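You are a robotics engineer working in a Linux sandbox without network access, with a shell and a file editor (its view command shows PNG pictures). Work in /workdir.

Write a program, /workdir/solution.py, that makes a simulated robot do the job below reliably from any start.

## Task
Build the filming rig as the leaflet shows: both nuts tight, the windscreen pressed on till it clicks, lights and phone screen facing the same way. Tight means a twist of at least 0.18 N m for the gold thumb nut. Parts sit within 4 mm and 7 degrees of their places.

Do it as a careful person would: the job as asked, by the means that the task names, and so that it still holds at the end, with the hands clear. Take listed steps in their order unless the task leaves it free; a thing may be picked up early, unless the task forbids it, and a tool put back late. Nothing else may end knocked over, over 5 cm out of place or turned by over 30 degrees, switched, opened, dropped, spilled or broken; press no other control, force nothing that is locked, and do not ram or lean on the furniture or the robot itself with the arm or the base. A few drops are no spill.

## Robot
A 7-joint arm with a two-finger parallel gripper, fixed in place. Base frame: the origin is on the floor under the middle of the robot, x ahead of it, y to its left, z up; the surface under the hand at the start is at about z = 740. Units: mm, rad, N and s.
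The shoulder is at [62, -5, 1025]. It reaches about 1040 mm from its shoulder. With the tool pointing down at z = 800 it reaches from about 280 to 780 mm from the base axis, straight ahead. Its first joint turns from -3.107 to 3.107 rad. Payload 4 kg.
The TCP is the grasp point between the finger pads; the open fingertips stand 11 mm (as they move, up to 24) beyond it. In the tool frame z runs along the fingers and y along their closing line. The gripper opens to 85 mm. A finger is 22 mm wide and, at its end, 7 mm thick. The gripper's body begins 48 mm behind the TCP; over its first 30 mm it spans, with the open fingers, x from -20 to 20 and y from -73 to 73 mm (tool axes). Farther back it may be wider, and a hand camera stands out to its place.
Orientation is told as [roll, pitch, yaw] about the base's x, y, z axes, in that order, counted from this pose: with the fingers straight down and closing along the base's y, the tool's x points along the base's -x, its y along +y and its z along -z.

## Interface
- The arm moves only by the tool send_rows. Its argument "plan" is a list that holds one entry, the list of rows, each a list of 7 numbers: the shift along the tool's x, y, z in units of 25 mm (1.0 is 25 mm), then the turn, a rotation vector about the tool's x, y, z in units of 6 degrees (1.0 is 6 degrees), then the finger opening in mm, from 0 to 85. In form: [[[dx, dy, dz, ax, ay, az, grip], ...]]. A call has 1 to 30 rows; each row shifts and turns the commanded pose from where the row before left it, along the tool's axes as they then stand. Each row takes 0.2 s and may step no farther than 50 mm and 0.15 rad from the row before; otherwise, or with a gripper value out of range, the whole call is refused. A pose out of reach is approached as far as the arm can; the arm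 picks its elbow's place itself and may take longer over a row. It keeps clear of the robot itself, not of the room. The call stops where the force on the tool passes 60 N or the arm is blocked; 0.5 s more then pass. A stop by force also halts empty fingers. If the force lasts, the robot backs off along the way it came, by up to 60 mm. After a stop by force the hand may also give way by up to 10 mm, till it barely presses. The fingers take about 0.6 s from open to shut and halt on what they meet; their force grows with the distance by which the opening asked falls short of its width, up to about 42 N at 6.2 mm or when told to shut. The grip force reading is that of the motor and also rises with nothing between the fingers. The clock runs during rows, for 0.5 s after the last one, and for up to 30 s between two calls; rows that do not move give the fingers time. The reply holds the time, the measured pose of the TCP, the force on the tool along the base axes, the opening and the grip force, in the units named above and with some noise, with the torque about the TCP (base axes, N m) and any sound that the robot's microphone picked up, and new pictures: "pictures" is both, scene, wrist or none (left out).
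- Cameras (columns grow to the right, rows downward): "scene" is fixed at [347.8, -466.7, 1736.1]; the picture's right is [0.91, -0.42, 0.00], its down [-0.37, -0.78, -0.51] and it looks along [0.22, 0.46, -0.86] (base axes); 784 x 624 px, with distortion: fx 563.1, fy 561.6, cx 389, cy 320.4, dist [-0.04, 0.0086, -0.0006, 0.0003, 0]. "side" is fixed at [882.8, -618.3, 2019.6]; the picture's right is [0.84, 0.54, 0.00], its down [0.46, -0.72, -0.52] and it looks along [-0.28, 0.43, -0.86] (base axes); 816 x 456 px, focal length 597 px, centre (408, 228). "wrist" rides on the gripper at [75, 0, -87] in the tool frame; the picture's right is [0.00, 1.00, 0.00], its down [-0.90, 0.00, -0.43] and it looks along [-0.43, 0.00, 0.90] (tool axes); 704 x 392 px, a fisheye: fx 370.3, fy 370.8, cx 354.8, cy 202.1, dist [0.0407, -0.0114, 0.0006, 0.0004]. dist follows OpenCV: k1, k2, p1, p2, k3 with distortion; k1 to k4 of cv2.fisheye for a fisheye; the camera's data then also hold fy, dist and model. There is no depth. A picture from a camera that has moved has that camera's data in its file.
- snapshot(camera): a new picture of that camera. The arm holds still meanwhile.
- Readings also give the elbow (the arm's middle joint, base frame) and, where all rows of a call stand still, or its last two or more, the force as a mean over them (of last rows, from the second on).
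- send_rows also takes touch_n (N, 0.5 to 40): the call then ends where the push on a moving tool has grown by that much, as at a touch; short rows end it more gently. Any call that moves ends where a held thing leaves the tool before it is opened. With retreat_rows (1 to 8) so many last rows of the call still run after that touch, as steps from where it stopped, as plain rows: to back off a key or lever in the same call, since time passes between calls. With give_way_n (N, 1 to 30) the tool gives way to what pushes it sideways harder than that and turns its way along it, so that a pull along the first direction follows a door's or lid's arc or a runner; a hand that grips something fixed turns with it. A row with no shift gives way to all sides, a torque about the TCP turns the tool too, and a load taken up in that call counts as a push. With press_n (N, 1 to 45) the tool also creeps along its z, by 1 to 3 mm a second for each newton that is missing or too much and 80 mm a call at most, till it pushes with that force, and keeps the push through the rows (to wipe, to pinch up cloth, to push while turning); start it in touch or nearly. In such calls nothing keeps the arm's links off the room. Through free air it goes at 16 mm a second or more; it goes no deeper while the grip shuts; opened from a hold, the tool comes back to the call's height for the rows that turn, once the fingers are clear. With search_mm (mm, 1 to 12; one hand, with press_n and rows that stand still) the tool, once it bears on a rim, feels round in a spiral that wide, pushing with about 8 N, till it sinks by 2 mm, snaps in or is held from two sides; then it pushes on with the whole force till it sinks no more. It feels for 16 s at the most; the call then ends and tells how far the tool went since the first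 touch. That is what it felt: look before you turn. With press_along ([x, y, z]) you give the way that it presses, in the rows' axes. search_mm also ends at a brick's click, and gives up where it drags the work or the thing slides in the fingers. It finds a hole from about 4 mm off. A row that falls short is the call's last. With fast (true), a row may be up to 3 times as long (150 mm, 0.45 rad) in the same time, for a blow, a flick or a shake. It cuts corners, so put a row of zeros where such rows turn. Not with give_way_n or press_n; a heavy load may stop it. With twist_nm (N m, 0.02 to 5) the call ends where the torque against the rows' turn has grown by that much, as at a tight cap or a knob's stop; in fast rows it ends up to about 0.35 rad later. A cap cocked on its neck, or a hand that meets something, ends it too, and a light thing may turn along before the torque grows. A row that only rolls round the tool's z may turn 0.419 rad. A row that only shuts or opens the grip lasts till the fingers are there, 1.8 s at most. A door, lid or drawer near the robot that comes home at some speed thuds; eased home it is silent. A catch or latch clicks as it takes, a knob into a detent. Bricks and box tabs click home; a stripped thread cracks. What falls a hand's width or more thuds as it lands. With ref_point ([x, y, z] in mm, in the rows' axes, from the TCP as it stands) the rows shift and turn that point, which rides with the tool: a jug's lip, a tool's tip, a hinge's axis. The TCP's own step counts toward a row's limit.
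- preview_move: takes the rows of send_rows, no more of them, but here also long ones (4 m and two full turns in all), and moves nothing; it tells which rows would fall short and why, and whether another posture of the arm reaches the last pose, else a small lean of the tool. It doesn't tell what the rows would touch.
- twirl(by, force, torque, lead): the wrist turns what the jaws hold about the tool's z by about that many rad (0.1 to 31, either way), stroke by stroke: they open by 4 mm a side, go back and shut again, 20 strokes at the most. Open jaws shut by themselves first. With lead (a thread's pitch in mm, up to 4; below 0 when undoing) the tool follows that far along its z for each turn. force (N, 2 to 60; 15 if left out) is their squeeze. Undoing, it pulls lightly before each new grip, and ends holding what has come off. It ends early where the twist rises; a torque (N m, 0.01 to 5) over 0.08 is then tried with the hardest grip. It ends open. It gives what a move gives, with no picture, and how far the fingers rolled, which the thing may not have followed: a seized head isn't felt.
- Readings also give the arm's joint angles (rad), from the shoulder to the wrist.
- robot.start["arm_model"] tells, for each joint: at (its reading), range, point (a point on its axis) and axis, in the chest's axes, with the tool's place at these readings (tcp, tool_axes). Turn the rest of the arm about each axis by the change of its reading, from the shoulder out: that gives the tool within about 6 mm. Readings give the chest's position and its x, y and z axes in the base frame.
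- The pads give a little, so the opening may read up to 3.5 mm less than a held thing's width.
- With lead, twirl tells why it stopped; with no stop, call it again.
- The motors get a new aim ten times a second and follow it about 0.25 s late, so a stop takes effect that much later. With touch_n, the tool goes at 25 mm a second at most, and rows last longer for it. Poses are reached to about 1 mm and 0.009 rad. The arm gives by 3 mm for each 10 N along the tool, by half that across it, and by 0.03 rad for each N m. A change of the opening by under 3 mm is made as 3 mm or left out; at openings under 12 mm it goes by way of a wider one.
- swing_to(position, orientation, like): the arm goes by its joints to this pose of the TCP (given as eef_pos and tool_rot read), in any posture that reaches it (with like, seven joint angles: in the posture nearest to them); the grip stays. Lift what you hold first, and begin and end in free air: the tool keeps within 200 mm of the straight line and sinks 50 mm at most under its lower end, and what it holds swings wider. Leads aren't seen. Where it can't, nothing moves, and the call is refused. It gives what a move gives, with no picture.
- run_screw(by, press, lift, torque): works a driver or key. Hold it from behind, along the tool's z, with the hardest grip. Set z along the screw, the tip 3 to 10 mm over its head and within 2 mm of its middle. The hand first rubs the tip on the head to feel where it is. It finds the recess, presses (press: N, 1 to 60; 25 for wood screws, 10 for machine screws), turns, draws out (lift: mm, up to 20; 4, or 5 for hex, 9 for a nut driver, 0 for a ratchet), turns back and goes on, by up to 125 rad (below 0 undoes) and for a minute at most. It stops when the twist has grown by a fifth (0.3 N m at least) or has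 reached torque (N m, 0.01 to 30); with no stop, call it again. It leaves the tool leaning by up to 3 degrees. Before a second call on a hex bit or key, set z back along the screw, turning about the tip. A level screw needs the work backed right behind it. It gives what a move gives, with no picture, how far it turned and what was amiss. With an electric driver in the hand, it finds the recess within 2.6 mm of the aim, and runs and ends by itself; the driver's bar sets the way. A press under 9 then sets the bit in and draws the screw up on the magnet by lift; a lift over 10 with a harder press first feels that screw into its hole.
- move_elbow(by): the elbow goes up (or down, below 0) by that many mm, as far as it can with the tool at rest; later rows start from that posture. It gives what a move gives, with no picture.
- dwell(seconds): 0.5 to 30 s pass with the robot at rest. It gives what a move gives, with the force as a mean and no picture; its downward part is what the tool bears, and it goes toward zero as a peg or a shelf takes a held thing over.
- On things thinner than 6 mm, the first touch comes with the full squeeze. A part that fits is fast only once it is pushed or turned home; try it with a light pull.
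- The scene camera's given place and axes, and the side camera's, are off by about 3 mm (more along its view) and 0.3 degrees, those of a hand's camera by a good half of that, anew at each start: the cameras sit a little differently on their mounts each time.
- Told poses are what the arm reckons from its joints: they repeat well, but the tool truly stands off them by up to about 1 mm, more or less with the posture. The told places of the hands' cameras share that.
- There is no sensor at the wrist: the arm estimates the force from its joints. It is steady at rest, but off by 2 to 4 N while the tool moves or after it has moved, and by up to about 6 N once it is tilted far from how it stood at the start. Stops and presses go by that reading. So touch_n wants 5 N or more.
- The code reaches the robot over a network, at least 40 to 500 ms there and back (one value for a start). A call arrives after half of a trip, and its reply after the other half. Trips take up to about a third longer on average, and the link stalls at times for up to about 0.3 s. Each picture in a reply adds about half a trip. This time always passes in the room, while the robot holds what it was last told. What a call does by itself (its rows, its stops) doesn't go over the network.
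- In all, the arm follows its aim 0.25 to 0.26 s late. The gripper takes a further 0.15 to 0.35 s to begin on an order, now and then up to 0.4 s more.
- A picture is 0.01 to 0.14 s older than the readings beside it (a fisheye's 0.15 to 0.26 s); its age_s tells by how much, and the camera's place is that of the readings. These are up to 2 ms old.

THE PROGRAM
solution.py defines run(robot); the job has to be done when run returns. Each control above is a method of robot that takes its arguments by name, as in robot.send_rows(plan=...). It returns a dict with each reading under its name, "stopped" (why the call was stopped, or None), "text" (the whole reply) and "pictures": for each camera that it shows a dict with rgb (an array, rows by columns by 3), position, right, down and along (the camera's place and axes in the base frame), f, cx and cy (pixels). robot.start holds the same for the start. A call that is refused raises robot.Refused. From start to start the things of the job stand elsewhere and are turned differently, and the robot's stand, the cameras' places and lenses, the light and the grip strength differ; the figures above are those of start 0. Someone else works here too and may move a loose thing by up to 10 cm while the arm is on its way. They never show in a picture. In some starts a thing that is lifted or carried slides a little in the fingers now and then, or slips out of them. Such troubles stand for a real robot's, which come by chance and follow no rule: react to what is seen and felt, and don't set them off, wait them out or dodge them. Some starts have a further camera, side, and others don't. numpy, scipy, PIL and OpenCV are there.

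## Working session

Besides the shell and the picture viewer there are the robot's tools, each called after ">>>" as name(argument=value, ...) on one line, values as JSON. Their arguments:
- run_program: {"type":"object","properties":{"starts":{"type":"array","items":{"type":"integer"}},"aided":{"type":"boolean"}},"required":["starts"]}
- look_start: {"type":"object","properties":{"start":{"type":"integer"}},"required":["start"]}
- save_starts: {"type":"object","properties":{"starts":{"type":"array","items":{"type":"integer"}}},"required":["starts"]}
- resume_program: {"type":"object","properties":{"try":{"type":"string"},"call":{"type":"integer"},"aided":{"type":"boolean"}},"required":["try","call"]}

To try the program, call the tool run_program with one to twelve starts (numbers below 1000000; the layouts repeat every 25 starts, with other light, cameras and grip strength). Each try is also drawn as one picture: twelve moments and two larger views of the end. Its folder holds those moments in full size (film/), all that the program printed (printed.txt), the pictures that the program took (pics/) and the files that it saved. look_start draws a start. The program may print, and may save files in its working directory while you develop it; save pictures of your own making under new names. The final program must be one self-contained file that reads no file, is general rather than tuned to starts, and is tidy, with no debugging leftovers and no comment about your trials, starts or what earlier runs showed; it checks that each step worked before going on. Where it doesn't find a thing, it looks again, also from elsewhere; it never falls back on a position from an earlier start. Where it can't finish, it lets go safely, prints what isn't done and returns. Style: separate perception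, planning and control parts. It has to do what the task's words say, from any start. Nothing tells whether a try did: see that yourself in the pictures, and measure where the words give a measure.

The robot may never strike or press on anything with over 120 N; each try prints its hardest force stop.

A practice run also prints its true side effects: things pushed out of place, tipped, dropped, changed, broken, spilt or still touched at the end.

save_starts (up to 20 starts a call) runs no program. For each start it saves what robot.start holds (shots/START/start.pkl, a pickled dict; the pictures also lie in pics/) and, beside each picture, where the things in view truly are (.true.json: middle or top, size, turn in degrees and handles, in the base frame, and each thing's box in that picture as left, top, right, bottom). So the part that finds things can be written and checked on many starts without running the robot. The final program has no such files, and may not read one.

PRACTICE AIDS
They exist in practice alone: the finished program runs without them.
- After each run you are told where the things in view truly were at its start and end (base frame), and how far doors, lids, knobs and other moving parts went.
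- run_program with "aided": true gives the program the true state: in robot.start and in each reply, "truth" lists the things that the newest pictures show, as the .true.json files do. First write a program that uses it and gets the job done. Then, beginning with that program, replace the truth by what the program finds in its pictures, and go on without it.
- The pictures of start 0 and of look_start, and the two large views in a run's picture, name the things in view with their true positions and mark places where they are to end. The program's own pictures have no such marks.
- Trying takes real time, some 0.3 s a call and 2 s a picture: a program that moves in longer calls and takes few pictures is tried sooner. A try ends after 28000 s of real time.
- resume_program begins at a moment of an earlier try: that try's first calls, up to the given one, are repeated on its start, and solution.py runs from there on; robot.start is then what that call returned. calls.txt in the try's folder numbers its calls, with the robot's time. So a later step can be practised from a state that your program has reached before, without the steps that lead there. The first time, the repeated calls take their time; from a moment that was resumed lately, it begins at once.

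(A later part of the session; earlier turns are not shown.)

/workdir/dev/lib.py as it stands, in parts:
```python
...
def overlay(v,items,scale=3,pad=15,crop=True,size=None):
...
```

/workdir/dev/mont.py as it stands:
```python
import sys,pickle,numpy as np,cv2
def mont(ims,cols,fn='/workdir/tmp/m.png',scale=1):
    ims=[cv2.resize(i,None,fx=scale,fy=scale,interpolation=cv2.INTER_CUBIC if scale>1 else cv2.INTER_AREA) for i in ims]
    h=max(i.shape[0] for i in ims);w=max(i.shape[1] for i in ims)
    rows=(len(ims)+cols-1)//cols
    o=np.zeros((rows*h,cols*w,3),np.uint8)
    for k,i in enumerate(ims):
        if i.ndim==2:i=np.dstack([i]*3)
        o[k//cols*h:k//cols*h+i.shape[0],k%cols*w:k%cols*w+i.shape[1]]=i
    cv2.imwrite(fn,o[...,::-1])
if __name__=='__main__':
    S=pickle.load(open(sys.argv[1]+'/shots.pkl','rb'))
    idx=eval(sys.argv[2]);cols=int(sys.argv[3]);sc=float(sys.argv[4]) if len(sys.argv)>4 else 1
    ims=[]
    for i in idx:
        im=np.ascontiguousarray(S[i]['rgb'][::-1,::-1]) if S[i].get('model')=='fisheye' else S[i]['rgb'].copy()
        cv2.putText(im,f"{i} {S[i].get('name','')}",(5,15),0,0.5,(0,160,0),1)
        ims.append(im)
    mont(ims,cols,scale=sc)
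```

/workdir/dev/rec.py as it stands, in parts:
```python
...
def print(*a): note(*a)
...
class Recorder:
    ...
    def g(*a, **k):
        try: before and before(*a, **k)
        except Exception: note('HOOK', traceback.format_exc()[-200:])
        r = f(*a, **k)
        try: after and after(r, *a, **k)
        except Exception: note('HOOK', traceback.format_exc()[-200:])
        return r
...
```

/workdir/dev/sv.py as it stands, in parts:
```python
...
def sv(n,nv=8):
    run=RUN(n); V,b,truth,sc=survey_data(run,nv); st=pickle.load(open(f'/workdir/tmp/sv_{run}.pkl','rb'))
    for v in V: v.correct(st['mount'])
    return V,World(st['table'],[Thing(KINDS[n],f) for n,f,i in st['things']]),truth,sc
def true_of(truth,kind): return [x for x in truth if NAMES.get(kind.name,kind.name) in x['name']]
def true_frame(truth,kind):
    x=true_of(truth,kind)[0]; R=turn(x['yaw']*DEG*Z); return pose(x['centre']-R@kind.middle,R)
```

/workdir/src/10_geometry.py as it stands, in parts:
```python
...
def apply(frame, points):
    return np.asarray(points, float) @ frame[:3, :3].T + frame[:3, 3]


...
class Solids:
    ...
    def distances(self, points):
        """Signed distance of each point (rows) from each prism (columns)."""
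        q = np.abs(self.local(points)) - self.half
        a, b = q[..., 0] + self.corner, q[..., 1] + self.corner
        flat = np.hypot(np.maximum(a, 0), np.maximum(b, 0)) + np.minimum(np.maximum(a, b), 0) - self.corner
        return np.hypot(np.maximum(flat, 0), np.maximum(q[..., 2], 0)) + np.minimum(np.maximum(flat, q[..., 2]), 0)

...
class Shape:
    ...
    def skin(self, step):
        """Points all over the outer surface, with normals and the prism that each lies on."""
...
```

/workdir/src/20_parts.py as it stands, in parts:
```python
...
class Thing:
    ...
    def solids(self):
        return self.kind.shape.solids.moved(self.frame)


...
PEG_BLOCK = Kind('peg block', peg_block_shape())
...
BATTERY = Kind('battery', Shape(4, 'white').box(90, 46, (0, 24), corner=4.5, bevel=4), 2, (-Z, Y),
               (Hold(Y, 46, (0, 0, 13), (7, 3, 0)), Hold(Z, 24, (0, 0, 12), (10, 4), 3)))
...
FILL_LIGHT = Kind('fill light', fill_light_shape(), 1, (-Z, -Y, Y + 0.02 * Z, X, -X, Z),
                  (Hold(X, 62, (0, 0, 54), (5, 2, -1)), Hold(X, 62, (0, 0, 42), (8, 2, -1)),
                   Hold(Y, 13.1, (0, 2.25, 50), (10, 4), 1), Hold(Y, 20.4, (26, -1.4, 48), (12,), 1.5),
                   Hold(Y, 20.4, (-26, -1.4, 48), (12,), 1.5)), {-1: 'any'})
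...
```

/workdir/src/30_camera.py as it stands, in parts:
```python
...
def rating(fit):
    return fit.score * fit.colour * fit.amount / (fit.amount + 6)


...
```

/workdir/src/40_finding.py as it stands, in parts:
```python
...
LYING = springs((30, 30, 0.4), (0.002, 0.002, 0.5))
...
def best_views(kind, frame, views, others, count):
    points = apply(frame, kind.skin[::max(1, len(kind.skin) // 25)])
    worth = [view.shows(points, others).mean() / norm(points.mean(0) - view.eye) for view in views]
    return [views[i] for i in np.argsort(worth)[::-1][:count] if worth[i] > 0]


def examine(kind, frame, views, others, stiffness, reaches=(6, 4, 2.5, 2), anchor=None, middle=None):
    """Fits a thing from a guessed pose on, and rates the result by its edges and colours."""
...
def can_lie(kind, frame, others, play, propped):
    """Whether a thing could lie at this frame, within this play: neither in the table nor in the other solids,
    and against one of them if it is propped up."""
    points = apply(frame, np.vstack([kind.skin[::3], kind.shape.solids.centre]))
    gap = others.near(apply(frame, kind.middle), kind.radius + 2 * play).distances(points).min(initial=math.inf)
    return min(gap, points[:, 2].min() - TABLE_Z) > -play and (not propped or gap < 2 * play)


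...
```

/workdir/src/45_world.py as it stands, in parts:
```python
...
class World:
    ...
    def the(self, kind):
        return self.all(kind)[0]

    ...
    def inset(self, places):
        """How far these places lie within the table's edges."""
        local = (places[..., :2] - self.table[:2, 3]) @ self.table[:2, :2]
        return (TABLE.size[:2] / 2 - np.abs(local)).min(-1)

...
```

```bash
cd /workdir; cat src/40_finding.py src/45_world.py; cat dev/sall.sh dev/sv.py; cat tmp/sall.out | tail -40
```

```text
# =====================================================================================
# Perception: finding things
# =====================================================================================

LYING = springs((30, 30, 0.4), (0.002, 0.002, 0.5))
LOOSE = springs(15, 0.3)
STORED = springs((3, 3, 0.6), (0.02, 0.02, 0.04))


class Field:
    """Views laid over one another on level planes: edges and colours add up in the plane where they truly lie."""

    def __init__(self, views, low, high, cell, known):
        self.views, self.low, self.cell = views, np.asarray(low[:2], float), cell
        self.shape = tuple(4 * np.ceil((high[:2] - self.low) / (4 * cell)).astype(int))
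        self.usable, self.tones, self.levels = [], [], {}
        for view in views:
            usable = 1 - np.maximum(view.hand_mask(), view.silhouette(known, 1))
            self.usable.append(np.pad(usable[3:-3, 3:-3], 3))
            blur = 0.4 * cell * view.focal[0] / (view.eye[2] - TABLE_Z)
            self.tones.append(cv2.GaussianBlur(view.tones(), (0, 0), blur))

    def places(self, cells):
        return self.low + (np.asarray(cells) + 0.5) * self.cell

    def average(self, z, images, convert=lambda image: image):
        blocks = np.stack(np.meshgrid(*(np.arange(1.5, n, 4) for n in self.shape), indexing='ij'), -1)
        points = np.dstack([self.places(blocks), np.full(blocks.shape[:2], z)])
        total, count = 0, 0.25
        for view, usable, image in zip(self.views, self.usable, images):
            steep = (view.eye[2] - z) / norm(points - view.eye)
            grid = cv2.resize(np.dstack([view.project(points), steep]).astype(np.float32), self.shape[::-1])
            pixels = np.ascontiguousarray(grid[..., :2])
            weight = cv2.remap(usable, pixels, None, cv2.INTER_NEAREST) * np.maximum(grid[..., 2], 0)
            flat = cv2.remap(image, pixels, None, cv2.INTER_LINEAR, borderMode=cv2.BORDER_REPLICATE)
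            total, count = total + weight * convert(flat), count + weight
        return total / count

    def edges(self, z):
        if z not in self.levels:
            sharp = self.average(z, self.tones, edge_directions)
            soft = cv2.GaussianBlur(np.dstack([sharp.real, sharp.imag]).astype(np.float32), (3, 3), 0.7)
            self.levels[z] = soft.view(np.complex64).ravel()
        return self.levels[z]

    def colour(self, name, z):
        return self.average(z, [view.likeness(name).astype(np.float32) for view in self.views])


def edge_directions(tones):
    """Edges as complex numbers: the angle is twice that of the gradient, the size nears 1 for a clear edge."""
    gradient = (cv2.Sobel(tones, -1, 0, 1) + 1j * cv2.Sobel(tones, -1, 1, 0)) / 8
    doubled = gradient[..., 0] ** 2 + gradient[..., 1] ** 2 + gradient[..., 2] ** 2
    return doubled / (np.abs(doubled) + 9)


def level_lines(kind, frame, count=90):
    """Samples of the nearly level lines that a thing shows from above: points, directions and weights."""
    eyes = [(TABLE_Z + 450) * Z + 200 * heading(a) for a in spread(0, 2 * math.pi, 1.3)]
    seen = [kind.shape.contours(apply(inv(frame), eye)) for eye in eyes]
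    points, along, weight = (np.concatenate([s[i] for s in seen]) for i in (0, 1, 3))
    along = along @ frame[:3, :3].T
    weight = weight * (np.abs(along[:, 2]) < 0.85)
    bearing = np.rint(np.arctan2(along[:, 1], along[:, 0]) / (math.pi / 4)).astype(int) % 4
    weight /= np.sqrt(np.bincount(bearing, weight)[bearing] + 1)
    chosen = np.random.default_rng(0).choice(len(points), count, p=weight / weight.sum())
    return apply(frame, points[chosen]), along[chosen]


def top_patch(kind, frame):
    """The main colour that a thing shows from above, and samples of where it has it."""
    top = kind.normals @ frame[2, :3] > 0.5
    names, counts = np.unique(kind.paint[top], return_counts=True)
    colour = names[(counts * (names != 'any')).argmax()]
    skin = apply(frame, kind.skin[top & (kind.paint == colour)])
    return colour, skin[np.random.default_rng(0).integers(len(skin), size=30)]


def lying_guesses(kind, frame, plane, allowed):
    """Shifts and turns a thing, which rests at the origin, over the field; yields where its lines and colour agree best."""
    points, along = level_lines(kind, frame)
    levels = TABLE_Z + 2.5 * plane.cell * np.rint((points[:, 2] - TABLE_Z) / (2.5 * plane.cell))
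    colour, patch = top_patch(kind, frame)
    tint = plane.colour(colour, patch[:, 2].mean())
    radius = int(norm(np.vstack([points, patch])[:, :2]).max() / plane.cell) + 2
    cells = np.mgrid[radius:plane.shape[0] - radius, radius:plane.shape[1] - radius].reshape(2, -1).T
    cells = cells[cells.sum(1) % 2 == 0]
    busy = np.abs(plane.edges(np.sort(levels)[len(levels) // 2])).reshape(plane.shape)
    for sign, reach in ((tint, radius // 2), (busy, radius)):
        cells = cells[cv2.dilate(sign, np.ones((2 * reach + 1,) * 2, np.uint8))[tuple(cells.T)] > 0.2]
    cells = cells[allowed(plane.places(cells))]
    if not len(cells):
        return
    flat = cells @ (plane.shape[1], 1)
    span = 2 * math.pi / (kind.turns or 1e3) if abs(frame[2, 2]) > 0.99 else 2 * math.pi
    yaws = spread(0, span, min(0.2, 1.7 / radius))
    scores = np.zeros((len(yaws), len(cells)), np.float32)
    for score, yaw in zip(scores, yaws):
        rot = turn(yaw * Z)[:2, :2]
        lines, spots = (np.rint(p[:, :2] @ rot.T / plane.cell).astype(int) @ (plane.shape[1], 1) for p in (points, patch))
        wanted = (-np.exp(-2j * (np.arctan2(along[:, 1], along[:, 0]) + yaw))).astype(np.complex64)
        for z in np.unique(levels):
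            score += (wanted[levels == z] @ plane.edges(z).take(lines[levels == z, None] + flat)).real
        score *= tint.take(spots[:, None] + flat).mean(0) / len(points)
    for _ in range(60):
        row, column = np.unravel_index(scores.argmax(), scores.shape)
        yield scores[row, column], pose((*plane.places(cells[column]), 0), turn(yaws[row] * Z)) @ frame
        apart = np.abs((yaws - yaws[row] + span / 2) % span - span / 2)
        scores[np.ix_(apart < 0.5, norm(cells - cells[column]) < max(4, 0.15 * radius))] = -1


def colour_agreement(kind, frame, views, others):
    """How well the visible surface has its colours (0..1); each colour counts about alike."""
    found = {}
    pick = np.random.default_rng(0).permutation(len(kind.skin))[:500]
    skin, normals, paint = kind.skin[pick], kind.normals[pick], kind.paint[pick]
    for view in views:
        eye = apply(inv(frame), view.eye)
        seen = (unit(eye - skin) * normals).sum(1) > 0.25
        seen[seen] = view.shows(apply(frame, skin[seen]), others)
        if seen.any():
            seen[seen] = ~kind.shape.solids.crossed(eye, skin[seen] + 1.5 * normals[seen]).any(1)
        for colour in np.unique(paint[seen]):
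            pixels = view.project(apply(frame, skin[seen & (paint == colour)]))
            found.setdefault(colour, []).extend(lookup(view.likeness(colour), pixels).astype(float))
    weights = [math.sqrt(len(values)) for values in found.values()]
    return float(np.average([np.mean(v) for v in found.values()], weights=weights)) if found else 0.0


def best_views(kind, frame, views, others, count):
    points = apply(frame, kind.skin[::max(1, len(kind.skin) // 25)])
    worth = [view.shows(points, others).mean() / norm(points.mean(0) - view.eye) for view in views]
    return [views[i] for i in np.argsort(worth)[::-1][:count] if worth[i] > 0]


def examine(kind, frame, views, others, stiffness, reaches=(6, 4, 2.5, 2), anchor=None, middle=None):
    """Fits a thing from a guessed pose on, and rates the result by its edges and colours."""
    others = others.near(apply(frame, kind.middle), kind.radius + 150)
    views = best_views(kind, frame, views, others, 8 if kind.radius > 250 else 4)
    fit = fit_pose(kind.shape, frame, views, stiffness, reaches, others, anchor, middle)
    fit.colour = colour_agreement(kind, fit.frame, views, others)
    return fit


def polished(kind, fit, views, others, stiffness, nudge=4.0):
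    """A line may have caught the edge beside its own: tries again from poses close by, as long as that helps."""
    for _ in range(3):
        frame, rot = fit.frame, fit.frame[:3, :3]
        lengthwise = unit(rot[:, (kind.size * norm(rot[:2].T)).argmax()] * (1, 1, 0))
        ways = [far * way for way in (lengthwise, np.cross(Z, lengthwise)) for far in ((1, 2.5, 4) if kind.large else (1,))]
        starts = [shifted(frame, side * nudge * way) for way in ways for side in (1, -1)]
        starts += [turned_about(frame, side * 1.5 * nudge / kind.radius * Z, apply(frame, kind.middle)) for side in (1, -1)]
        before = rating(fit)
        fit = max([fit] + [examine(kind, start, views, others, stiffness, (5, 4, 3, 2), frame) for start in starts], key=rating)
        if rating(fit) < before + 0.03:
            break
    return fit


def can_lie(kind, frame, others, play, propped):
    """Whether a thing could lie at this frame, within this play: neither in the table nor in the other solids,
    and against one of them if it is propped up."""
    points = apply(frame, np.vstack([kind.skin[::3], kind.shape.solids.centre]))
    gap = others.near(apply(frame, kind.middle), kind.radius + 2 * play).distances(points).min(initial=math.inf)
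    return min(gap, points[:, 2].min() - TABLE_Z) > -play and (not propped or gap < 2 * play)


def search(kind, plane, others, allowed, propped=False):
    """The best fit of a thing that lies somewhere in the field: on the table, or propped up by something."""
    rests = [kind.resting(down) for down in kind.downs]
    if propped:
        rests = [shifted(frame, 20 * Z) for frame in rests]
        rests += [kind.resting(turn(swing_between(-Z, unit(down))) @ (slope * way - Z)) for down in kind.downs
                  for way in (X, Y, -X, -Y) for slope in ((0.3,) if len(kind.downs) > 2 else (0.3, 0.75))]
    guesses = [itertools.islice((guess for guess in lying_guesses(kind, rest, plane, allowed)
                                 if can_lie(kind, guess[1], others, 9 if propped else 6, propped)), 10) for rest in rests]
    ranked = sorted(((score * 0.95 ** rank, frame) for some in guesses for rank, (score, frame) in enumerate(some)),
                    key=lambda guess: -guess[0])
    fits, stiffness = [], LOOSE if propped else LYING
    for score, frame in ranked[:30 if propped else 14]:
        if score > 0.35 * ranked[0][0]:
            reach = 2 * plane.cell * max(v.focal[0] / norm(v.eye - frame[:3, 3]) for v in plane.views)
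            fit = examine(kind, frame, plane.views, others, stiffness, (max(reach, 5), max(reach / 2, 4), 3, 2, 2))
            if can_lie(kind, fit.frame, others, 4, propped):
                fits.append(fit)
    better = [polished(kind, fit, plane.views, others, stiffness) for fit in sorted(fits, key=rating)[-2:]]
    fits += [fit for fit in better if can_lie(kind, fit.frame, others, 5, propped)]
    return max(fits, key=rating, default=Fit(np.eye(4)))


def calibrate(views, things=()):
    """How the hand camera truly sits against its told place: the finger pads must be where the hand has them,
    and the things (which are refitted) must be at the same place in all views."""
    ties = [springs(2.0, 0.005)] + [springs((30, 30, 0.7), (0.0005, 0.0005, 0.5))] * len(things)
    strain = np.zeros((len(ties), 6))
    for reach in (4, 3, 2, 2) if things else (9, 6, 4, 3, 2):
        found = []
        for view in views:
            error = inv(view.told) @ view.frame
            strain[0] = *error[:3, 3], *rotvec_of(error[:3, :3])
            seen = [match_edges(view, finger_shape(view.opening), view.tool, reach, own_hand=True)]
            seen += [match_edges(view, thing.kind.shape, thing.frame, reach) for thing in things]
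            for index, m in enumerate(seen):
                if m:
                    columns = np.zeros((len(m.gap), len(ties), 6))
                    columns[:, 0] = -(twist_columns(m, view.eye).reshape(-1, 3) @ view.frame[:3, :3]).reshape(-1, 6)
                    if index:
                        columns[:, index] = twist_columns(m, things[index - 1].frame[:3, 3])
                    found.append((columns.reshape(len(m.gap), -1), m.gap, m.weight * m.trust * (1 if index else 0.2)))
        step = robust_step(*map(np.concatenate, zip(*found)), 0.4 * reach, block_diag(*ties), strain.ravel())[0]
        strain += step.reshape(-1, 6)
        for thing, twist in zip(things, step.reshape(-1, 6)[1:]):
            thing.frame = twisted(thing.frame, twist, thing.frame[:3, 3])
        for view in views:
            view.correct(pose(strain[0, :3], turn(strain[0, 3:])))
    return pose(strain[0, :3], turn(strain[0, 3:]))

# =====================================================================================
# Perception: the picture of the whole table
# =====================================================================================

WANTED = (BAR, PEG_BLOCK, SLOTTED_BLOCK, BASE, RING_LIGHT, POP_SHIELD, PHONE, FILTER, MICROPHONE,
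          CRADLE, MOUNT, WINDSCREEN, NUT, NUT, LEAFLET, BATTERY, FILL_LIGHT)
ABSENT, PRESENT, CONVINCING, CERTAIN = 0.15, 0.25, 0.34, 0.45    # ratings of a fit


def is_stored(thing):
    """Whether a part stands in one of the blocks."""
    return (not thing.seat and any(kind is thing.kind for kind, _, _ in STORES)
            and tilt_of(thing.frame) < 0.3 and thing.frame[2, 3] > TABLE_Z + 3)


def displacement(thing, frame):
    """How far, at the most, a thing's surface is from where it would be at this frame."""
    points = thing.kind.skin * (1 if thing.kind.turns else Z)
    return norm(apply(frame, points) - apply(thing.frame, points)).max()


class World:
    """The table and the things that have been found on it."""

    def __init__(self, table=None, things=()):
        self.table, self.things = table, list(things)

    def copy(self):
        return World(self.table, [replace(thing) for thing in self.things])

    def with_moved(self, thing, frame):
        """A copy in which the thing stands at this frame, and the thing's counterpart in it."""
        world = self.copy()
        twin = world.things[self.things.index(thing)]
        world.move(twin, frame)
        return world, twin

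    def loose(self, kind):
        return [thing for thing in self.all(kind) if not thing.seat]

    def open_seats(self):
        return [seat for seat in SEATS if not any(thing.seat is seat for thing in self.things)]

    def all(self, kind):
        return [thing for thing in self.things if thing.kind is kind]

    def the(self, kind):
        return self.all(kind)[0]

    def missing(self):
        return [kind for i, kind in enumerate(WANTED) if WANTED[:i + 1].count(kind) > len(self.all(kind))]

    def lacks_parts(self):
        return any(kind.holds or kind is BASE for kind in self.missing())

    def solids(self, *left_out):
        return Solids.union([thing.solids for thing in self.things if thing not in left_out])

    def riders(self, thing):
        """What goes along when this thing is moved."""
        direct = [t for t in self.things if (t.seat.host is thing.kind if t.seat else
                                             is_stored(t) and any(s[:2] == (t.kind, thing.kind) for s in STORES))]
        return direct + [t for rider in direct for t in self.riders(rider)]

    def move(self, thing, frame):
        change = frame @ inv(thing.frame)
        for t in (thing, *self.riders(thing)):
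            t.frame = pose(apply(change, t.frame[:3, 3]), turn(rotvec_of(change[:3, :3] @ t.frame[:3, :3])))

    def ready_seats(self, kind):
        """The open seats for a part whose host is in the rig, each with its pose."""
        hosts = [thing for thing in self.things if thing.seat or thing.kind is BASE]
        return [(seat, host.frame @ pose(seat.place)) for seat in self.open_seats() if seat.kind is kind
                for host in hosts if host.kind is seat.host]

    def add(self, kind, frame):
        """Takes in a thing that has been found; a push-fit part that sits in its seat counts as part of the rig."""
        thing = Thing(kind, frame)
        for seat, home in self.ready_seats(kind):
            home = kind.nearest_alike(home, frame)
            if seat.push and displacement(thing, home) < 5:
                thing = Thing(kind, home, seat)
        self.things.append(thing)

    def strike_off(self, thing):
        gone = (thing, *self.riders(thing))
        self.things = [t for t in self.things if t not in gone]

    def inset(self, places):
        """How far these places lie within the table's edges."""
        local = (places[..., :2] - self.table[:2, 3]) @ self.table[:2, :2]
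        return (TABLE.size[:2] / 2 - np.abs(local)).min(-1)

    def find_table(self, views, bearing):
        guess = SHOULDER + 600 * heading(bearing)
        plane = Field(views, guess - 1150, guess + 1150, 8, Solids())
        fit = search(TABLE, plane, Solids(), lambda places: norm(places - guess[:2]) < 400)
        if rating(fit) > 0.25:
            away = (fit.frame[:3, 3] - SHOULDER) @ fit.frame[:3, 1] > 0
            self.table = fit.frame if away else fit.frame @ HALF_TURN

    def search_berths(self, kind, views):
        """The best fit of a part among the places where the blocks or the rig hold it."""
        berths = [block.frame @ pose(place) for stored, block_kind, place in STORES if stored is kind
                  for block in self.all(block_kind)] + [home for _, home in self.ready_seats(kind)]
        frames = [berth @ pose(rot=turn(i * math.pi / 2 * Z)) for berth in berths for i in range(4 // (kind.turns or 4))]
        others = self.solids()
        return max((examine(kind, frame, views, others, STORED) for frame in frames), key=rating, default=Fit(np.eye(4)))

    def search_near(self, kind, place, radius, views, *left_out):
        """The best fit of a thing round a place. The table's edges easily pass for a thing's, so fits there count less."""
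        others, reach = self.solids(*left_out), radius + kind.radius + 15
        plane = Field(views, place - reach, place + reach, 4 if kind.large else 2, others)

        def allowed(places):
            return (norm(places - place[:2]) < radius) & (self.inset(places) > 0)

        def best(propped):
            fit = search(kind, plane, others, allowed, propped)
            return replace(fit, score=fit.score * (0.7 if self.inset(apply(fit.frame, kind.skin)).min() < 8 else 1))

        lying = best(False)
        propped = lying if rating(lying) > 0.55 or kind.large else best(True)
        return propped if rating(propped) > 1.15 * rating(lying) else lying

    def search_table(self, kind, plane):
        """The best fit of a thing anywhere on the table; doubtful places are searched more closely."""
        best, tried = Fit(np.eye(4)), [SHOULDER[:2]]

        def allowed(places):
            untried = (norm(places[:, None] - tried) > 70).all(1)
            return untried & (self.inset(places) > (0.7 * kind.size[1] if kind.large else 35))

        while rating(best) < CONVINCING and len(tried) < 5:
            fit = search(kind, plane, self.solids(), allowed)
            if rating(fit) > CERTAIN or not fit.amount:
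                return max(best, fit, key=rating)
            place = apply(fit.frame, kind.middle)
            best = max(best, fit, self.search_near(kind, place, 70, plane.views), key=rating)
            tried.append(place[:2])
        return best

    def find_missing(self, views, kinds=WANTED, convincing=CONVINCING):
        """Searches the blocks and the whole table for what has not been found yet."""
        corners, fields = apply(self.table, TABLE.skin), {}
        for kind in [kind for kind in self.missing() if kind in kinds]:
            fit = self.search_berths(kind, views)
            if rating(fit) < 0.85 * convincing:
                cell, border = (4, 200) if kind.large else (2.5, 50)
                if cell not in fields:
                    fields[cell] = Field(views, corners.min(0) - border, corners.max(0) + border, cell, self.solids())
                fit = self.search_table(kind, fields[cell])
                if rating(fit) < convincing:
                    continue
            self.add(kind, fit.frame)


def survey(views, bearing):
    """Finds the table, which lies toward the bearing, and the things on it; also gives how the hand camera sits."""
    world, mount_error = World(), calibrate(views)
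    world.find_table(views, bearing)
    if world.table is not None:
        world.find_missing(views, (BAR, PEG_BLOCK, SLOTTED_BLOCK))
        mount_error = calibrate(views, world.things)
        world.find_missing(views)
    return world, mount_error
#!/bin/bash
cd /workdir; export OMP_NUM_THREADS=1 OPENBLAS_NUM_THREADS=1
python3 dev/survey.py $1 $(cd runs; ls -d 019_*) > tmp/s1.txt 2>&1 &
python3 dev/survey.py $1 $(cd runs; ls -d 020_*) > tmp/s2.txt 2>&1; wait; cat tmp/s1.txt tmp/s2.txt | grep -v 's    | low $'
# helpers for survey data
__n=__name__; __name__='x'; exec(open('/workdir/dev/survey.py').read().split("if __name__")[0].replace("exec(open('/workdir/dev/lib.py').read())","")); __name__=__n
def RUN(n): return [d.split('/')[-1] for d in sorted(glob.glob(f'/workdir/runs/*_start{n}'))][-1]
def sv(n,nv=8):
    run=RUN(n); V,b,truth,sc=survey_data(run,nv); st=pickle.load(open(f'/workdir/tmp/sv_{run}.pkl','rb'))
    for v in V: v.correct(st['mount'])
    return V,World(st['table'],[Thing(KINDS[n],f) for n,f,i in st['things']]),truth,sc
def true_of(truth,kind): return [x for x in truth if NAMES.get(kind.name,kind.name) in x['name']]
def true_frame(truth,kind):
    x=true_of(truth,kind)[0]; R=turn(x['yaw']*DEG*Z); return pose(x['centre']-R@kind.middle,R)
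start101 334s MISSING ring light pop shield microphone mount thumb nut leaflet fill light | ERR peg block e42 t0 y-180 | low 
start103 38s  | ERR fill light e1 t-0 y-42 | low 
start104 32s  | ERR battery e356 t0 y77 | low battery 0.48/0.72
start106 26s  | ERR battery e325 t2 y-23 | low battery 0.53/0.54
start112 31s    | low microphone 0.60/0.74
start115 43s  | ERR battery e464 t0 y42 | low battery 0.48/0.61
start118 45s    | low pop shield 0.60/0.64, fill light 0.54/0.74
start120 34s    | low fill light 0.56/0.75
start122 44s MISSING leaflet   | low 
```

```bash
cd /workdir; cat dev/survey.py; for f in 20_parts 40_finding 45_world; do diff tmp/src_v17/$f.py src/$f.py; done | cut -c1-200 | head -150
```

```text
# survey.py NVIEWS RUN... : the first survey on recorded pictures, against the truth
exec(open('/workdir/dev/lib.py').read())
NAMES={'base':'rig base','bar':'rig bar','microphone':'pencil','phone':'purple phone','leaflet':'rig leaflet'}
def survey_data(run,n):
    T=Try(run); idx=[i for i,(nm,k,r) in enumerate(T.L) if i and not isinstance(r,str) and 'wrist' in r['pictures']][:n]
    V=[T.view(i) for i in idx]
    for v in V: v.correct(np.eye(4))
    truth={}
    for nm,k,r in T.L[:32]:
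        for t in (not isinstance(r,str) and r.get('truth')) or []: truth[t['name'],tuple(np.rint(np.array(t['centre'])/30))]=t
    sc=View(T.L[0][2]['pictures']['scene'])
    return V,bearing_of(sc.on_level(sc.middle[None],TABLE_Z)[0]-SHOULDER),list(truth.values()),sc
def errors(W,truth):
    out=[]; truth=list(truth)
    for t in W.things:
        c=[x for x in truth if NAMES.get(t.kind.name,t.kind.name) in x['name']]
        if c:
            x=min(c,key=lambda x:norm(t.middle-x['centre'])); truth.remove(x); e=norm(t.middle-x['centre']); dt=tilt_of(t.frame)/DEG-x['tilt']
            per=360/(t.kind.turns or 1e3); dy=(bearing_of(t.frame[:3,0])/DEG-x['yaw']+per/2)%per-per/2
            if e>(12 if t.kind is LEAFLET else 4.5) or (t.kind is not LEAFLET and (abs(dt)>6 or abs(dy)>6)): out.append('%s e%.0f t%.0f y%.0f'%(t.kind.name,e,dt,dy))
    return out
if __name__=='__main__':
  for run in sys.argv[2:]:
    V,b,truth,sc=survey_data(run,int(sys.argv[1])); t0=time.time()
    W,M=survey(V,b)
    low=['%s %.2f/%.2f'%(t.kind.name,f.score,f.colour) for t in W.things for f in [examine(t.kind,t.frame,V,W.solids(t),STORED,(2,))] if rating(f)<.42]
    print(run[-8:],'%.0fs'%(time.time()-t0),'MISSING' if W.missing() else '',*[k.name for k in W.missing()],'| ERR' if errors(W,truth) else '',', '.join(errors(W,truth)),'| low',', '.join(low),flush=True)
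    pickle.dump(dict(table=W.table,mount=M,things=[(t.kind.name,t.frame,None) for t in W.things]),open(f'/workdir/tmp/sv_{run}.pkl','wb'))
74a75,78
>     @property
>     def large(self):
>         return bool(self.size[0] > 150)
> 
79a84,86
>     def nearest_alike(self, frame, other):
>         return min(self.alike(frame), key=lambda alike: angle_between(alike, other))
> 
92a100
>     checked: bool = False  # whether its fit in the rig has been tried
109c117
<     shape = Shape(5, 'grey').box(200, 110, (2, PLATE_TOP), corner=20, bevel=1)
---
>     shape = Shape(5, 'grey').box(200, 110, (2, PLATE_TOP), corner=20, bevel=1).box(160, 70, (0, 2), weight=0)
172a181
>     shape.prism((0, 12, 125), (416, 30, 280), rot=lean, weight=0)
197c206
<                    Hold(Y, 20.4, (-26, -1.4, 48), (12,), 1.5)))
---
>                    Hold(Y, 20.4, (-26, -1.4, 48), (12,), 1.5)), {-1: 'any'})
203,204c212,214
< MICROPHONE = Kind('microphone', Shape(3, 'any').rod(21.6, (0, 72)).rod(21.6, (72, 102), bevel=3.5, colour='dusk'), 0,
<                   (-Z, X), (Hold(None, 21.6, (0, 0, 85), (12, 6, 1)),))
---
> MICROPHONE = Kind('microphone', Shape(3, 'any').rod(21.6, (0, 72)).rod(21.6, (72, 102), bevel=3.5, colour='dusk')
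>                   .rod(21, (101, 102.4), weight=0, colour='grey'), 0, (-Z, X),
>                   (Hold(None, 21.6, (0, 0, 85), (12, 6, 1)),))
80,82c80,81
< def lying_guesses(kind, down, plane, allowed, count):
<     """The poses in which the thing's lines and colour, with this side down, agree best with the field."""
<     frame = kind.resting(down)
---
> def lying_guesses(kind, frame, plane, allowed):
>     """Shifts and turns a thing, which rests at the origin, over the field; yields where its lines and colour agree best."""
95c94
<         return []
---
>         return
97c96
<     span = 2 * math.pi / (kind.turns or 1e3) if abs(unit(down)[2]) > 0.99 else 2 * math.pi
---
>     span = 2 * math.pi / (kind.turns or 1e3) if abs(frame[2, 2]) > 0.99 else 2 * math.pi
107,108c106
<     guesses = []
<     for _ in range(count):
---
>     for _ in range(60):
110c108
<         guesses.append((scores[row, column], kind.resting(down, plane.places(cells[column]), yaws[row])))
---
>         yield scores[row, column], pose((*plane.places(cells[column]), 0), turn(yaws[row] * Z)) @ frame
113d110
<     return guesses
150,166c147,177
<     """A line may have caught the edge beside its own: tries again from poses close by."""
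<     middle = apply(fit.frame, kind.middle)
<     starts = [shifted(fit.frame, nudge * way) for way in (X, Y, -X, -Y)]
<     starts += [turned_about(fit.frame, side * 1.5 * nudge / kind.radius * Z, middle) for side in (1, -1)]
<     return max([fit] + [examine(kind, s, views, others, stiffness, (5, 4, 3, 2), fit.frame) for s in starts], key=rating)
< 
< 
< def clashes(kind, frame, others):
<     return len(others) > 0 and others.distances(apply(frame, kind.skin[::3])).min() < -4
< 
< 
< def search(kind, plane, others, allowed, leaning=False):
<     """The best fit of a thing that lies, or leans, somewhere in the field."""
<     downs = kind.downs
<     if leaning:
<         downs = [turn(swing_between(-Z, unit(d))) @ (0.3 * way - Z) for d in downs for way in (X, Y, -X, -Y)]
<     guesses = [lying_guesses(kind, down, plane, allowed, 10) for down in downs]
---
>     """A line may have caught the edge beside its own: tries again from poses close by, as long as that helps."""
>     for _ in range(3):
>         frame, rot = fit.frame, fit.frame[:3, :3]
>         lengthwise = unit(rot[:, (kind.size * norm(rot[:2].T)).argmax()] * (1, 1, 0))
>         ways = [far * way for way in (lengthwise, np.cross(Z, lengthwise)) for far in ((1, 2.5, 4) if kind.large else (1,))]
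>         starts = [shifted(frame, side * nudge * way) for way in ways for side in (1, -1)]
>         starts += [turned_about(frame, side * 1.5 * nudge / kind.radius * Z, apply(frame, kind.middle)) for side in (1, -1)]
>         before = rating(fit)
>         fit = max([fit] + [examine(kind, start, views, others, stiffness, (5, 4, 3, 2), frame) for start in starts], key=rating)
>         if rating(fit) < before + 0.03:
>             break
>     return fit
> 
> 
> def can_lie(kind, frame, others, play, propped):
>     """Whether a thing could lie at this frame, within this play: neither in the table nor in the other solids,
>     and against one of them if it is propped up."""
>     points = apply(frame, np.vstack([kind.skin[::3], kind.shape.solids.centre]))
>     gap = others.near(apply(frame, kind.middle), kind.radius + 2 * play).distances(points).min(initial=math.inf)
>     return min(gap, points[:, 2].min() - TABLE_Z) > -play and (not propped or gap < 2 * play)
> 
> 
> def search(kind, plane, others, allowed, propped=False):
>     """The best fit of a thing that lies somewhere in the field: on the table, or propped up by something."""
>     rests = [kind.resting(down) for down in kind.downs]
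>     if propped:
>         rests = [shifted(frame, 20 * Z) for frame in rests]
>         rests += [kind.resting(turn(swing_between(-Z, unit(down))) @ (slope * way - Z)) for down in kind.downs
>                   for way in (X, Y, -X, -Y) for slope in ((0.3,) if len(kind.downs) > 2 else (0.3, 0.75))]
>     guesses = [itertools.islice((guess for guess in lying_guesses(kind, rest, plane, allowed)
>                                  if can_lie(kind, guess[1], others, 9 if propped else 6, propped)), 10) for rest in rests]
169,170c180,181
<     fits, stiffness = [], LOOSE if leaning else LYING
<     for score, frame in ranked[:30 if leaning else 14]:
---
>     fits, stiffness = [], LOOSE if propped else LYING
>     for score, frame in ranked[:30 if propped else 14]:
174c185
<             if not clashes(kind, fit.frame, others):
---
>             if can_lie(kind, fit.frame, others, 4, propped):
176,184c187,189
<     return polished(kind, max(fits, key=rating), plane.views, others, stiffness) if fits else Fit(np.eye(4))
< 
< 
< def search_stores(kind, blocks, views, others):
<     """The best fit of a part among the places where the blocks keep it."""
<     yaws = np.arange(4 // (kind.turns or 4)) * math.pi / 2
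<     frames = [blocks[block] @ pose(place, turn(yaw * Z))
<               for stored, block, place in STORES if stored is kind and block in blocks for yaw in yaws]
<     return max((examine(kind, frame, views, others, STORED) for frame in frames), key=rating, default=Fit(np.eye(4)))
---
>     better = [polished(kind, fit, plane.views, others, stiffness) for fit in sorted(fits, key=rating)[-2:]]
>     fits += [fit for fit in better if can_lie(kind, fit.frame, others, 5, propped)]
>     return max(fits, key=rating, default=Fit(np.eye(4)))
6d5
< LARGE_KINDS = (BAR, PEG_BLOCK, SLOTTED_BLOCK, BASE, LEAFLET)
9c8
< CONVINCING = 0.38
---
> ABSENT, PRESENT, CONVINCING, CERTAIN = 0.15, 0.25, 0.34, 0.45    # ratings of a fit
18,24c17,20
< def search_lying(kind, plane, others, allowed):
<     """The best fit of a thing on the table; a small one may also lean on something."""
<     fit = search(kind, plane, others, allowed)
<     if rating(fit) < 0.45 and kind not in LARGE_KINDS:
<         leaning = search(kind, plane, others, allowed, leaning=True)
<         fit = leaning if rating(leaning) > 1.15 * rating(fit) else fit
<     return fit
---
> def displacement(thing, frame):
>     """How far, at the most, a thing's surface is from where it would be at this frame."""
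>     points = thing.kind.skin * (1 if thing.kind.turns else Z)
>     return norm(apply(frame, points) - apply(thing.frame, points)).max()
57a54,56
>     def lacks_parts(self):
>         return any(kind.holds or kind is BASE for kind in self.missing())
```

```bash
cd /workdir; cat dev/lib.py dev/ed.py; cat dev/shown.py
```

```text
import glob,pickle,sys,inspect,json,time
sys.path.insert(0,'/workdir/dev')
from mont import mont
for f in sorted(glob.glob('/workdir/src/*.py')): exec(compile(open(f).read(),f,'exec'))
np.set_printoptions(precision=2,suppress=True,linewidth=170)
def load(run):
    S=pickle.load(open(f'/workdir/runs/{run}/shots.pkl','rb')); out=[]
    for p in S:
        v=View(p,pose(*p['tcp']),p['grip']); v.name=p['name']; v.truth=p.get('truth'); v.q=p.get('q'); out.append(v)
    return out
def overlay(v,items,scale=3,pad=15,crop=True,size=None):
    P=[]
    for shape,T in items:
        p=apply(T,shape.contours(apply(inv(T),v.eye))[0]); P.append(v.project(p))
    P=np.vstack(P); P=P[v.inside(P,0)]
    if crop and len(P): lo=np.maximum(P.min(0)-pad,0).astype(int); hi=np.minimum(P.max(0)+pad,v.size).astype(int)
    else: lo=np.array([0,0]);hi=v.size
    if size: scale=size/max(hi-lo)
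    im=cv2.resize(v.rgb[lo[1]:hi[1],lo[0]:hi[0]],None,fx=scale,fy=scale,interpolation=cv2.INTER_CUBIC)
    for p in (P-lo+.5)*scale-.5: cv2.circle(im,(int(p[0]*16),int(p[1]*16)),14,(0,255,0),-1,cv2.LINE_AA,4)
    return np.ascontiguousarray(im[::-1,::-1]) if v.fisheye else im
def rectify(v,T,o,ex,ey,xr,yr,ppm=8,grid=5):
    xs=np.arange(xr[0],xr[1],1/ppm);ys=np.arange(yr[1],yr[0],-1/ppm)
    P=np.asarray(o,float)+xs[None,:,None]*ex+ys[:,None,None]*ey
    im=cv2.remap(v.rgb,v.project(apply(T,P)).astype(np.float32),None,cv2.INTER_CUBIC)
    for x in range(int(np.ceil(xr[0]/grid))*grid,int(xr[1]),grid):
        for y in range(int(np.ceil(yr[0]/grid))*grid,int(yr[1]),grid):
            c=(int(round((x-xr[0])*ppm)),int(round((yr[1]-y)*ppm)))
            cv2.circle(im,c,2 if x%(2*grid)==0 and y%(2*grid)==0 else 1,(0,200,0),-1)
        if x%(2*grid)==0: cv2.putText(im,str(x),(int((x-xr[0])*ppm)-10,12),0,.4,(0,130,0),1)
    for y in range(int(np.ceil(yr[0]/grid/2))*2*grid,int(yr[1]),2*grid): cv2.putText(im,str(y),(0,int((yr[1]-y)*ppm)+4),0,.4,(0,130,0),1)
    return im
def flat(x,y,z,yaw): return pose((x,y,z),turn(Z*yaw*DEG))
class Ob:
    def __init__(s,fn,T,views,free='',st=None,**P):
        s.fn=fn;s.T=T;s.T0=T;s.views=views;s.P={k:float(p.default) for k,p in inspect.signature(fn).parameters.items()};s.P.update(P);s.P0=dict(s.P)
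        s.free=list(s.P) if free=='*' else free.split(); s.st=springs((20,20,.3),(.003,.003,.2)) if st is None else st
def bundle(obs,he=None,fit_he=True,vs=(0.3,0.001),reaches=(7,5,4,3,2,2,2),psig=1.0,verbose=True):
    views=list({id(v):v for o in obs for v in o.views}.values())
    he=np.zeros(6) if he is None else np.array(he,float); vd={id(v):np.zeros(6) for v in views}
    n=6; vi={}
    for v in views: vi[id(v)]=n;n+=6
    for o in obs: o.i=n;n+=6+len(o.free)
    tw=lambda t:pose(t[:3],turn(t[3:]))
    for reach in reaches:
        for v in views: v.frame=v.told@tw(he)@tw(vd[id(v)]); v.cache.pop('hand',None)
        K=np.zeros((n,n));st=np.zeros(n);C=[];G=[];W=[]
        K[:6,:6]=springs(2.,.006) if fit_he else springs(1e-4,1e-7); st[:6]=he if fit_he else 0
        for v in views: i=vi[id(v)];K[i:i+6,i:i+6]=springs(*vs);st[i:i+6]=vd[id(v)]
        for o in obs:
            sh=o.fn(**o.P);o.shape=sh; i=o.i;K[i:i+6,i:i+6]=o.st; st[i:i+6]=np.r_[o.T[:3,3]-o.T0[:3,3],rotvec_of(o.T[:3,:3]@o.T0[:3,:3].T)]
            alt=[]
            for j,k in enumerate(o.free):
                K[i+6+j,i+6+j]=psig**-2; st[i+6+j]=o.P[k]-o.P0[k]; alt.append(o.fn(**{**o.P,k:o.P[k]+1e-4}))
            o.sc=[]
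            for v in o.views:
                m=match_edges(v,sh,o.T,reach,own_hand=getattr(o,'own',False))
                if not m: continue
                c=np.zeros((len(m.gap),n)); c[:,i:i+6]=twist_columns(m,o.T[:3,3])
                cc=-twist_columns(m,v.eye); Rc=v.frame[:3,:3]; cc=np.hstack([cc[:,:3]@Rc,cc[:,3:]@Rc]); c[:,:6]=cc; c[:,vi[id(v)]:vi[id(v)]+6]=cc
                e=apply(inv(o.T),v.eye); p0=sh.all_contours(e)[0]
                for j,a in enumerate(alt):
                    p1=a.all_contours(e)[0]
                    if len(p1)==len(p0): c[:,i+6+j]=(((p1-p0)[m.number]/1e-4)@o.T[:3,:3].T*m.slope).sum(1)
                C.append(c);G.append(m.gap);W.append(m.weight*m.trust); o.sc.append((m.weight*m.trust*np.exp(-.5*(m.gap/.8)**2)).sum()/m.weight.sum())
        step,N=robust_step(np.vstack(C),np.concatenate(G),np.concatenate(W),.4*reach,K,st)
        he+=step[:6]
        for v in views: vd[id(v)]+=step[vi[id(v)]:vi[id(v)]+6]
        for o in obs:
            o.T=twisted(o.T,step[o.i:o.i+6],o.T[:3,3])
            for j,k in enumerate(o.free): o.P[k]+=step[o.i+6+j]
    sg=np.sqrt(np.diag(np.linalg.inv(N)))
    for v in views: v.frame=v.told@tw(he)@tw(vd[id(v)]); v.d=vd[id(v)]
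    if verbose:
        print('he',he[:3],he[3:]/DEG,'sig',sg[:3],sg[3:6]/DEG,'view rms',np.sqrt((np.array(list(vd.values()))**2).mean(0))*[1,1,1,57,57,57])
        for o in obs:
            o.shape=o.fn(**o.P)
            print(o.fn.__name__,o.T[:3,3],Rotation.from_matrix(o.T[:3,:3]).as_euler('xyz',degrees=True),'score',np.array(o.sc))
            if o.free: print('    ',', '.join(f'{k}={o.P[k]:.2f}'+('?' if sg[o.i+6+j]>.3 else '') for j,k in enumerate(o.free)))
    return he
from replay import full_log
KINDS={k.name:k for k in list(globals().values()) if isinstance(k,Kind)}
class Try:
    def __init__(s,run): s.D=full_log(run); s.L=s.D['log']
    def world(s,seat):
        st=s.D['states'][seat][1]; return World(st['table'],[Thing(KINDS[n],f,None if i is None else SEATS[i]) for n,f,i in st['things']])
    def view(s,i,load=None):
        r=s.L[i][2];p=r['pictures']['wrist'];v=View(p,camera_frame(p)@inv(CAMERA_MOUNT),r['grip_width'],load);v.correct(s.D['states']['end'][1]['mount']);v.truth=r.get('truth');return v
    def he(s): M=s.D['states']['end'][1]['mount']; return np.r_[M[:3,3],rotvec_of(M[:3,:3])]
def load_cases(pattern='*'):
    for f in sorted(glob.glob(f'/workdir/tmp/loads/{pattern}.pkl')):
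        for o in pickle.load(open(f,'rb')):
            o['views']=[]
            for p in o['pics']:
                v=View(p['pic'],camera_frame(p['pic'])@inv(CAMERA_MOUNT),p['opening']); v.correct(o['mount']); v.call,v.centre,v.tilt=p['call'],p['centre'],p['tilt']; o['views'].append(v)
            o['kind']=KINDS[o['kind']]; yield o
def top_view(W,marks=(),bodies=(),k=.55):
    im=np.full((int(1250*k),int(1750*k),3),255,np.uint8); px=lambda p:np.rint(np.stack([950-p[...,1],1200-p[...,0]],-1)*k).astype(np.int32)
    cv2.polylines(im,[cv2.convexHull(px(apply(W.table,TABLE.skin)))],True,(0,0,0))
    for t in W.things:
        for s in range(len(t.solids)):
            S=t.solids; c=np.array(list(itertools.product((-1,1),repeat=3)))*S.half[s]@S.rot[s].T+S.centre[s]
            cv2.polylines(im,[cv2.convexHull(px(c))],True,(200,0,0) if t.seat else (0,0,200))
        cv2.putText(im,t.kind.name[:6],tuple(px(t.middle)+(6,-6)),0,.35,(0,120,0))
    for r in (320,650,725): cv2.circle(im,tuple(px(SHOULDER)),int(r*k),(200,200,200))
    for m in marks: cv2.drawMarker(im,tuple(px(np.asarray(m))),(255,0,255),1,8)
    for b in bodies:
        for q in px(b[::3]): cv2.circle(im,tuple(q),0,(255,140,0))
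    return im
def ed(p,*pairs):
    p='/workdir/'+p; s=open(p).read()
    for a,b in zip(pairs[::2],pairs[1::2]):
        assert s.count(a)==1,(s.count(a),a)
        s=s.replace(a,b)
    open(p,'w').write(s)
def redef(p,name,new):
    """replace a top-level def/class or a method (name with leading 4 spaces)"""
    import re
    p='/workdir/'+p; L=open(p).read().split('\n'); ind=len(name)-len(name.lstrip()); name=name.strip()
    i=[k for k,l in enumerate(L) if re.match(' '*ind+r'(def|class) '+name+r'\b',l)]; assert len(i)==1,(name,i); i=i[0]
    j=i+1
    while j<len(L) and (not L[j].strip() or len(L[j])-len(L[j].lstrip())>ind): j+=1
    while not L[j-1].strip(): j-=1
    if not new.strip():
        while not L[i-1].strip(): i-=1
    L[i:j]=new.strip('\n').split('\n') if new.strip() else []
    open(p,'w').write('\n'.join(L))
exec(open('/workdir/dev/lib.py').read())
import replay as _rp
KINDS = {k.name: k for k in list(globals().values()) if isinstance(k, Kind)}
def shown():
    try: return pickle.load(open('/workdir/tmp/shown_all.pkl','rb'))
    except FileNotFoundError: pass
    out=[]
    for d in sorted(glob.glob('/workdir/runs/024_*')):
        run=d.split('/')[-1]; L=_rp.full_log(run)['log']
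        for s in pickle.load(open(d+'/shown.pkl','rb')):
            r=L[s['call']][2]; r0=L[s['learnt']][2]
            out.append(dict(s,run=run[-3:],scene=r['pictures']['scene'],wrist=r['pictures']['wrist'],truth=r.get('truth'),first=r0['pictures']['wrist'],opening0=r0['grip_width']))
    pickle.dump(out,open('/workdir/tmp/shown_all.pkl','wb')); return out
```

```bash
cd /workdir; export OMP_NUM_THREADS=1 OPENBLAS_NUM_THREADS=1; cat > tmp/a.py <<'E'
exec(open('/workdir/dev/lib.py').read()); exec(open('/workdir/dev/sv.py').read())
ims=[]
for n,kind in ((104,BATTERY),(106,BATTERY),(115,BATTERY),(103,FILL_LIGHT),(101,PEG_BLOCK)):
    V,W,truth,sc=sv(n); t=W.the(kind); T=true_frame(truth,kind); oth=W.solids(t)
    f=examine(kind,T,V,oth,LYING); g=examine(kind,t.frame,V,oth,LYING,(2,))
    print(n,kind.name,'true: %.2f %.2f r%.2f'%(f.score,f.colour,rating(f)),'found: %.2f %.2f r%.2f'%(g.score,g.colour,rating(g)),'canlie',can_lie(kind,f.frame,oth,4,False),true_of(truth,kind)[0]['tilt'], 'inset',W.inset(T[:3,3]))
    pts=apply(f.frame,np.vstack([kind.skin[::3], kind.shape.solids.centre]))
    print('   ',[(x.kind.name,round(x.solids.distances(pts).min())) for x in W.things if x.solids.distances(pts).min()<10])
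    for fr in (f.frame,t.frame):
        v=best_views(kind,fr,V,oth,1)[0]; ims.append(overlay(v,[(kind.shape,fr)],pad=40,size=380))
cv2.imwrite('/workdir/tmp/m.png',mont(ims,4)[...,::-1]) if not isinstance(mont(ims,4),type(None)) else None
E
python3 tmp/a.py; cat dev/mont.py
```

```text
104 battery true: 0.94 0.92 r0.83 found: 0.48 0.72 r0.33 canlie True 0 inset 186.25943828695964
    []
106 battery true: 0.82 0.78 r0.62 found: 0.49 0.53 r0.25 canlie True 0 inset 275.05320283356065
    []
115 battery true: 0.90 0.87 r0.75 found: 0.48 0.61 r0.28 canlie True 0 inset 138.46047056064378
    []
103 fill light true: 0.11 0.75 r0.08 found: 0.61 0.75 r0.45 canlie False 90 inset 109.30060937133868
    [('fill light', -5)]
101 peg block true: 0.87 0.95 r0.82 found: 0.68 0.85 r0.57 canlie True 0 inset -31.865171124249684
    [('peg block', -11)]
import sys,pickle,numpy as np,cv2
def mont(ims,cols,fn='/workdir/tmp/m.png',scale=1):
    ims=[cv2.resize(i,None,fx=scale,fy=scale,interpolation=cv2.INTER_CUBIC if scale>1 else cv2.INTER_AREA) for i in ims]
    h=max(i.shape[0] for i in ims);w=max(i.shape[1] for i in ims)
    rows=(len(ims)+cols-1)//cols
    o=np.zeros((rows*h,cols*w,3),np.uint8)
    for k,i in enumerate(ims):
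        if i.ndim==2:i=np.dstack([i]*3)
        o[k//cols*h:k//cols*h+i.shape[0],k%cols*w:k%cols*w+i.shape[1]]=i
    cv2.imwrite(fn,o[...,::-1])
if __name__=='__main__':
    S=pickle.load(open(sys.argv[1]+'/shots.pkl','rb'))
    idx=eval(sys.argv[2]);cols=int(sys.argv[3]);sc=float(sys.argv[4]) if len(sys.argv)>4 else 1
    ims=[]
    for i in idx:
        im=np.ascontiguousarray(S[i]['rgb'][::-1,::-1]) if S[i].get('model')=='fisheye' else S[i]['rgb'].copy()
        cv2.putText(im,f"{i} {S[i].get('name','')}",(5,15),0,0.5,(0,160,0),1)
        ims.append(im)
    mont(ims,cols,scale=sc)
```

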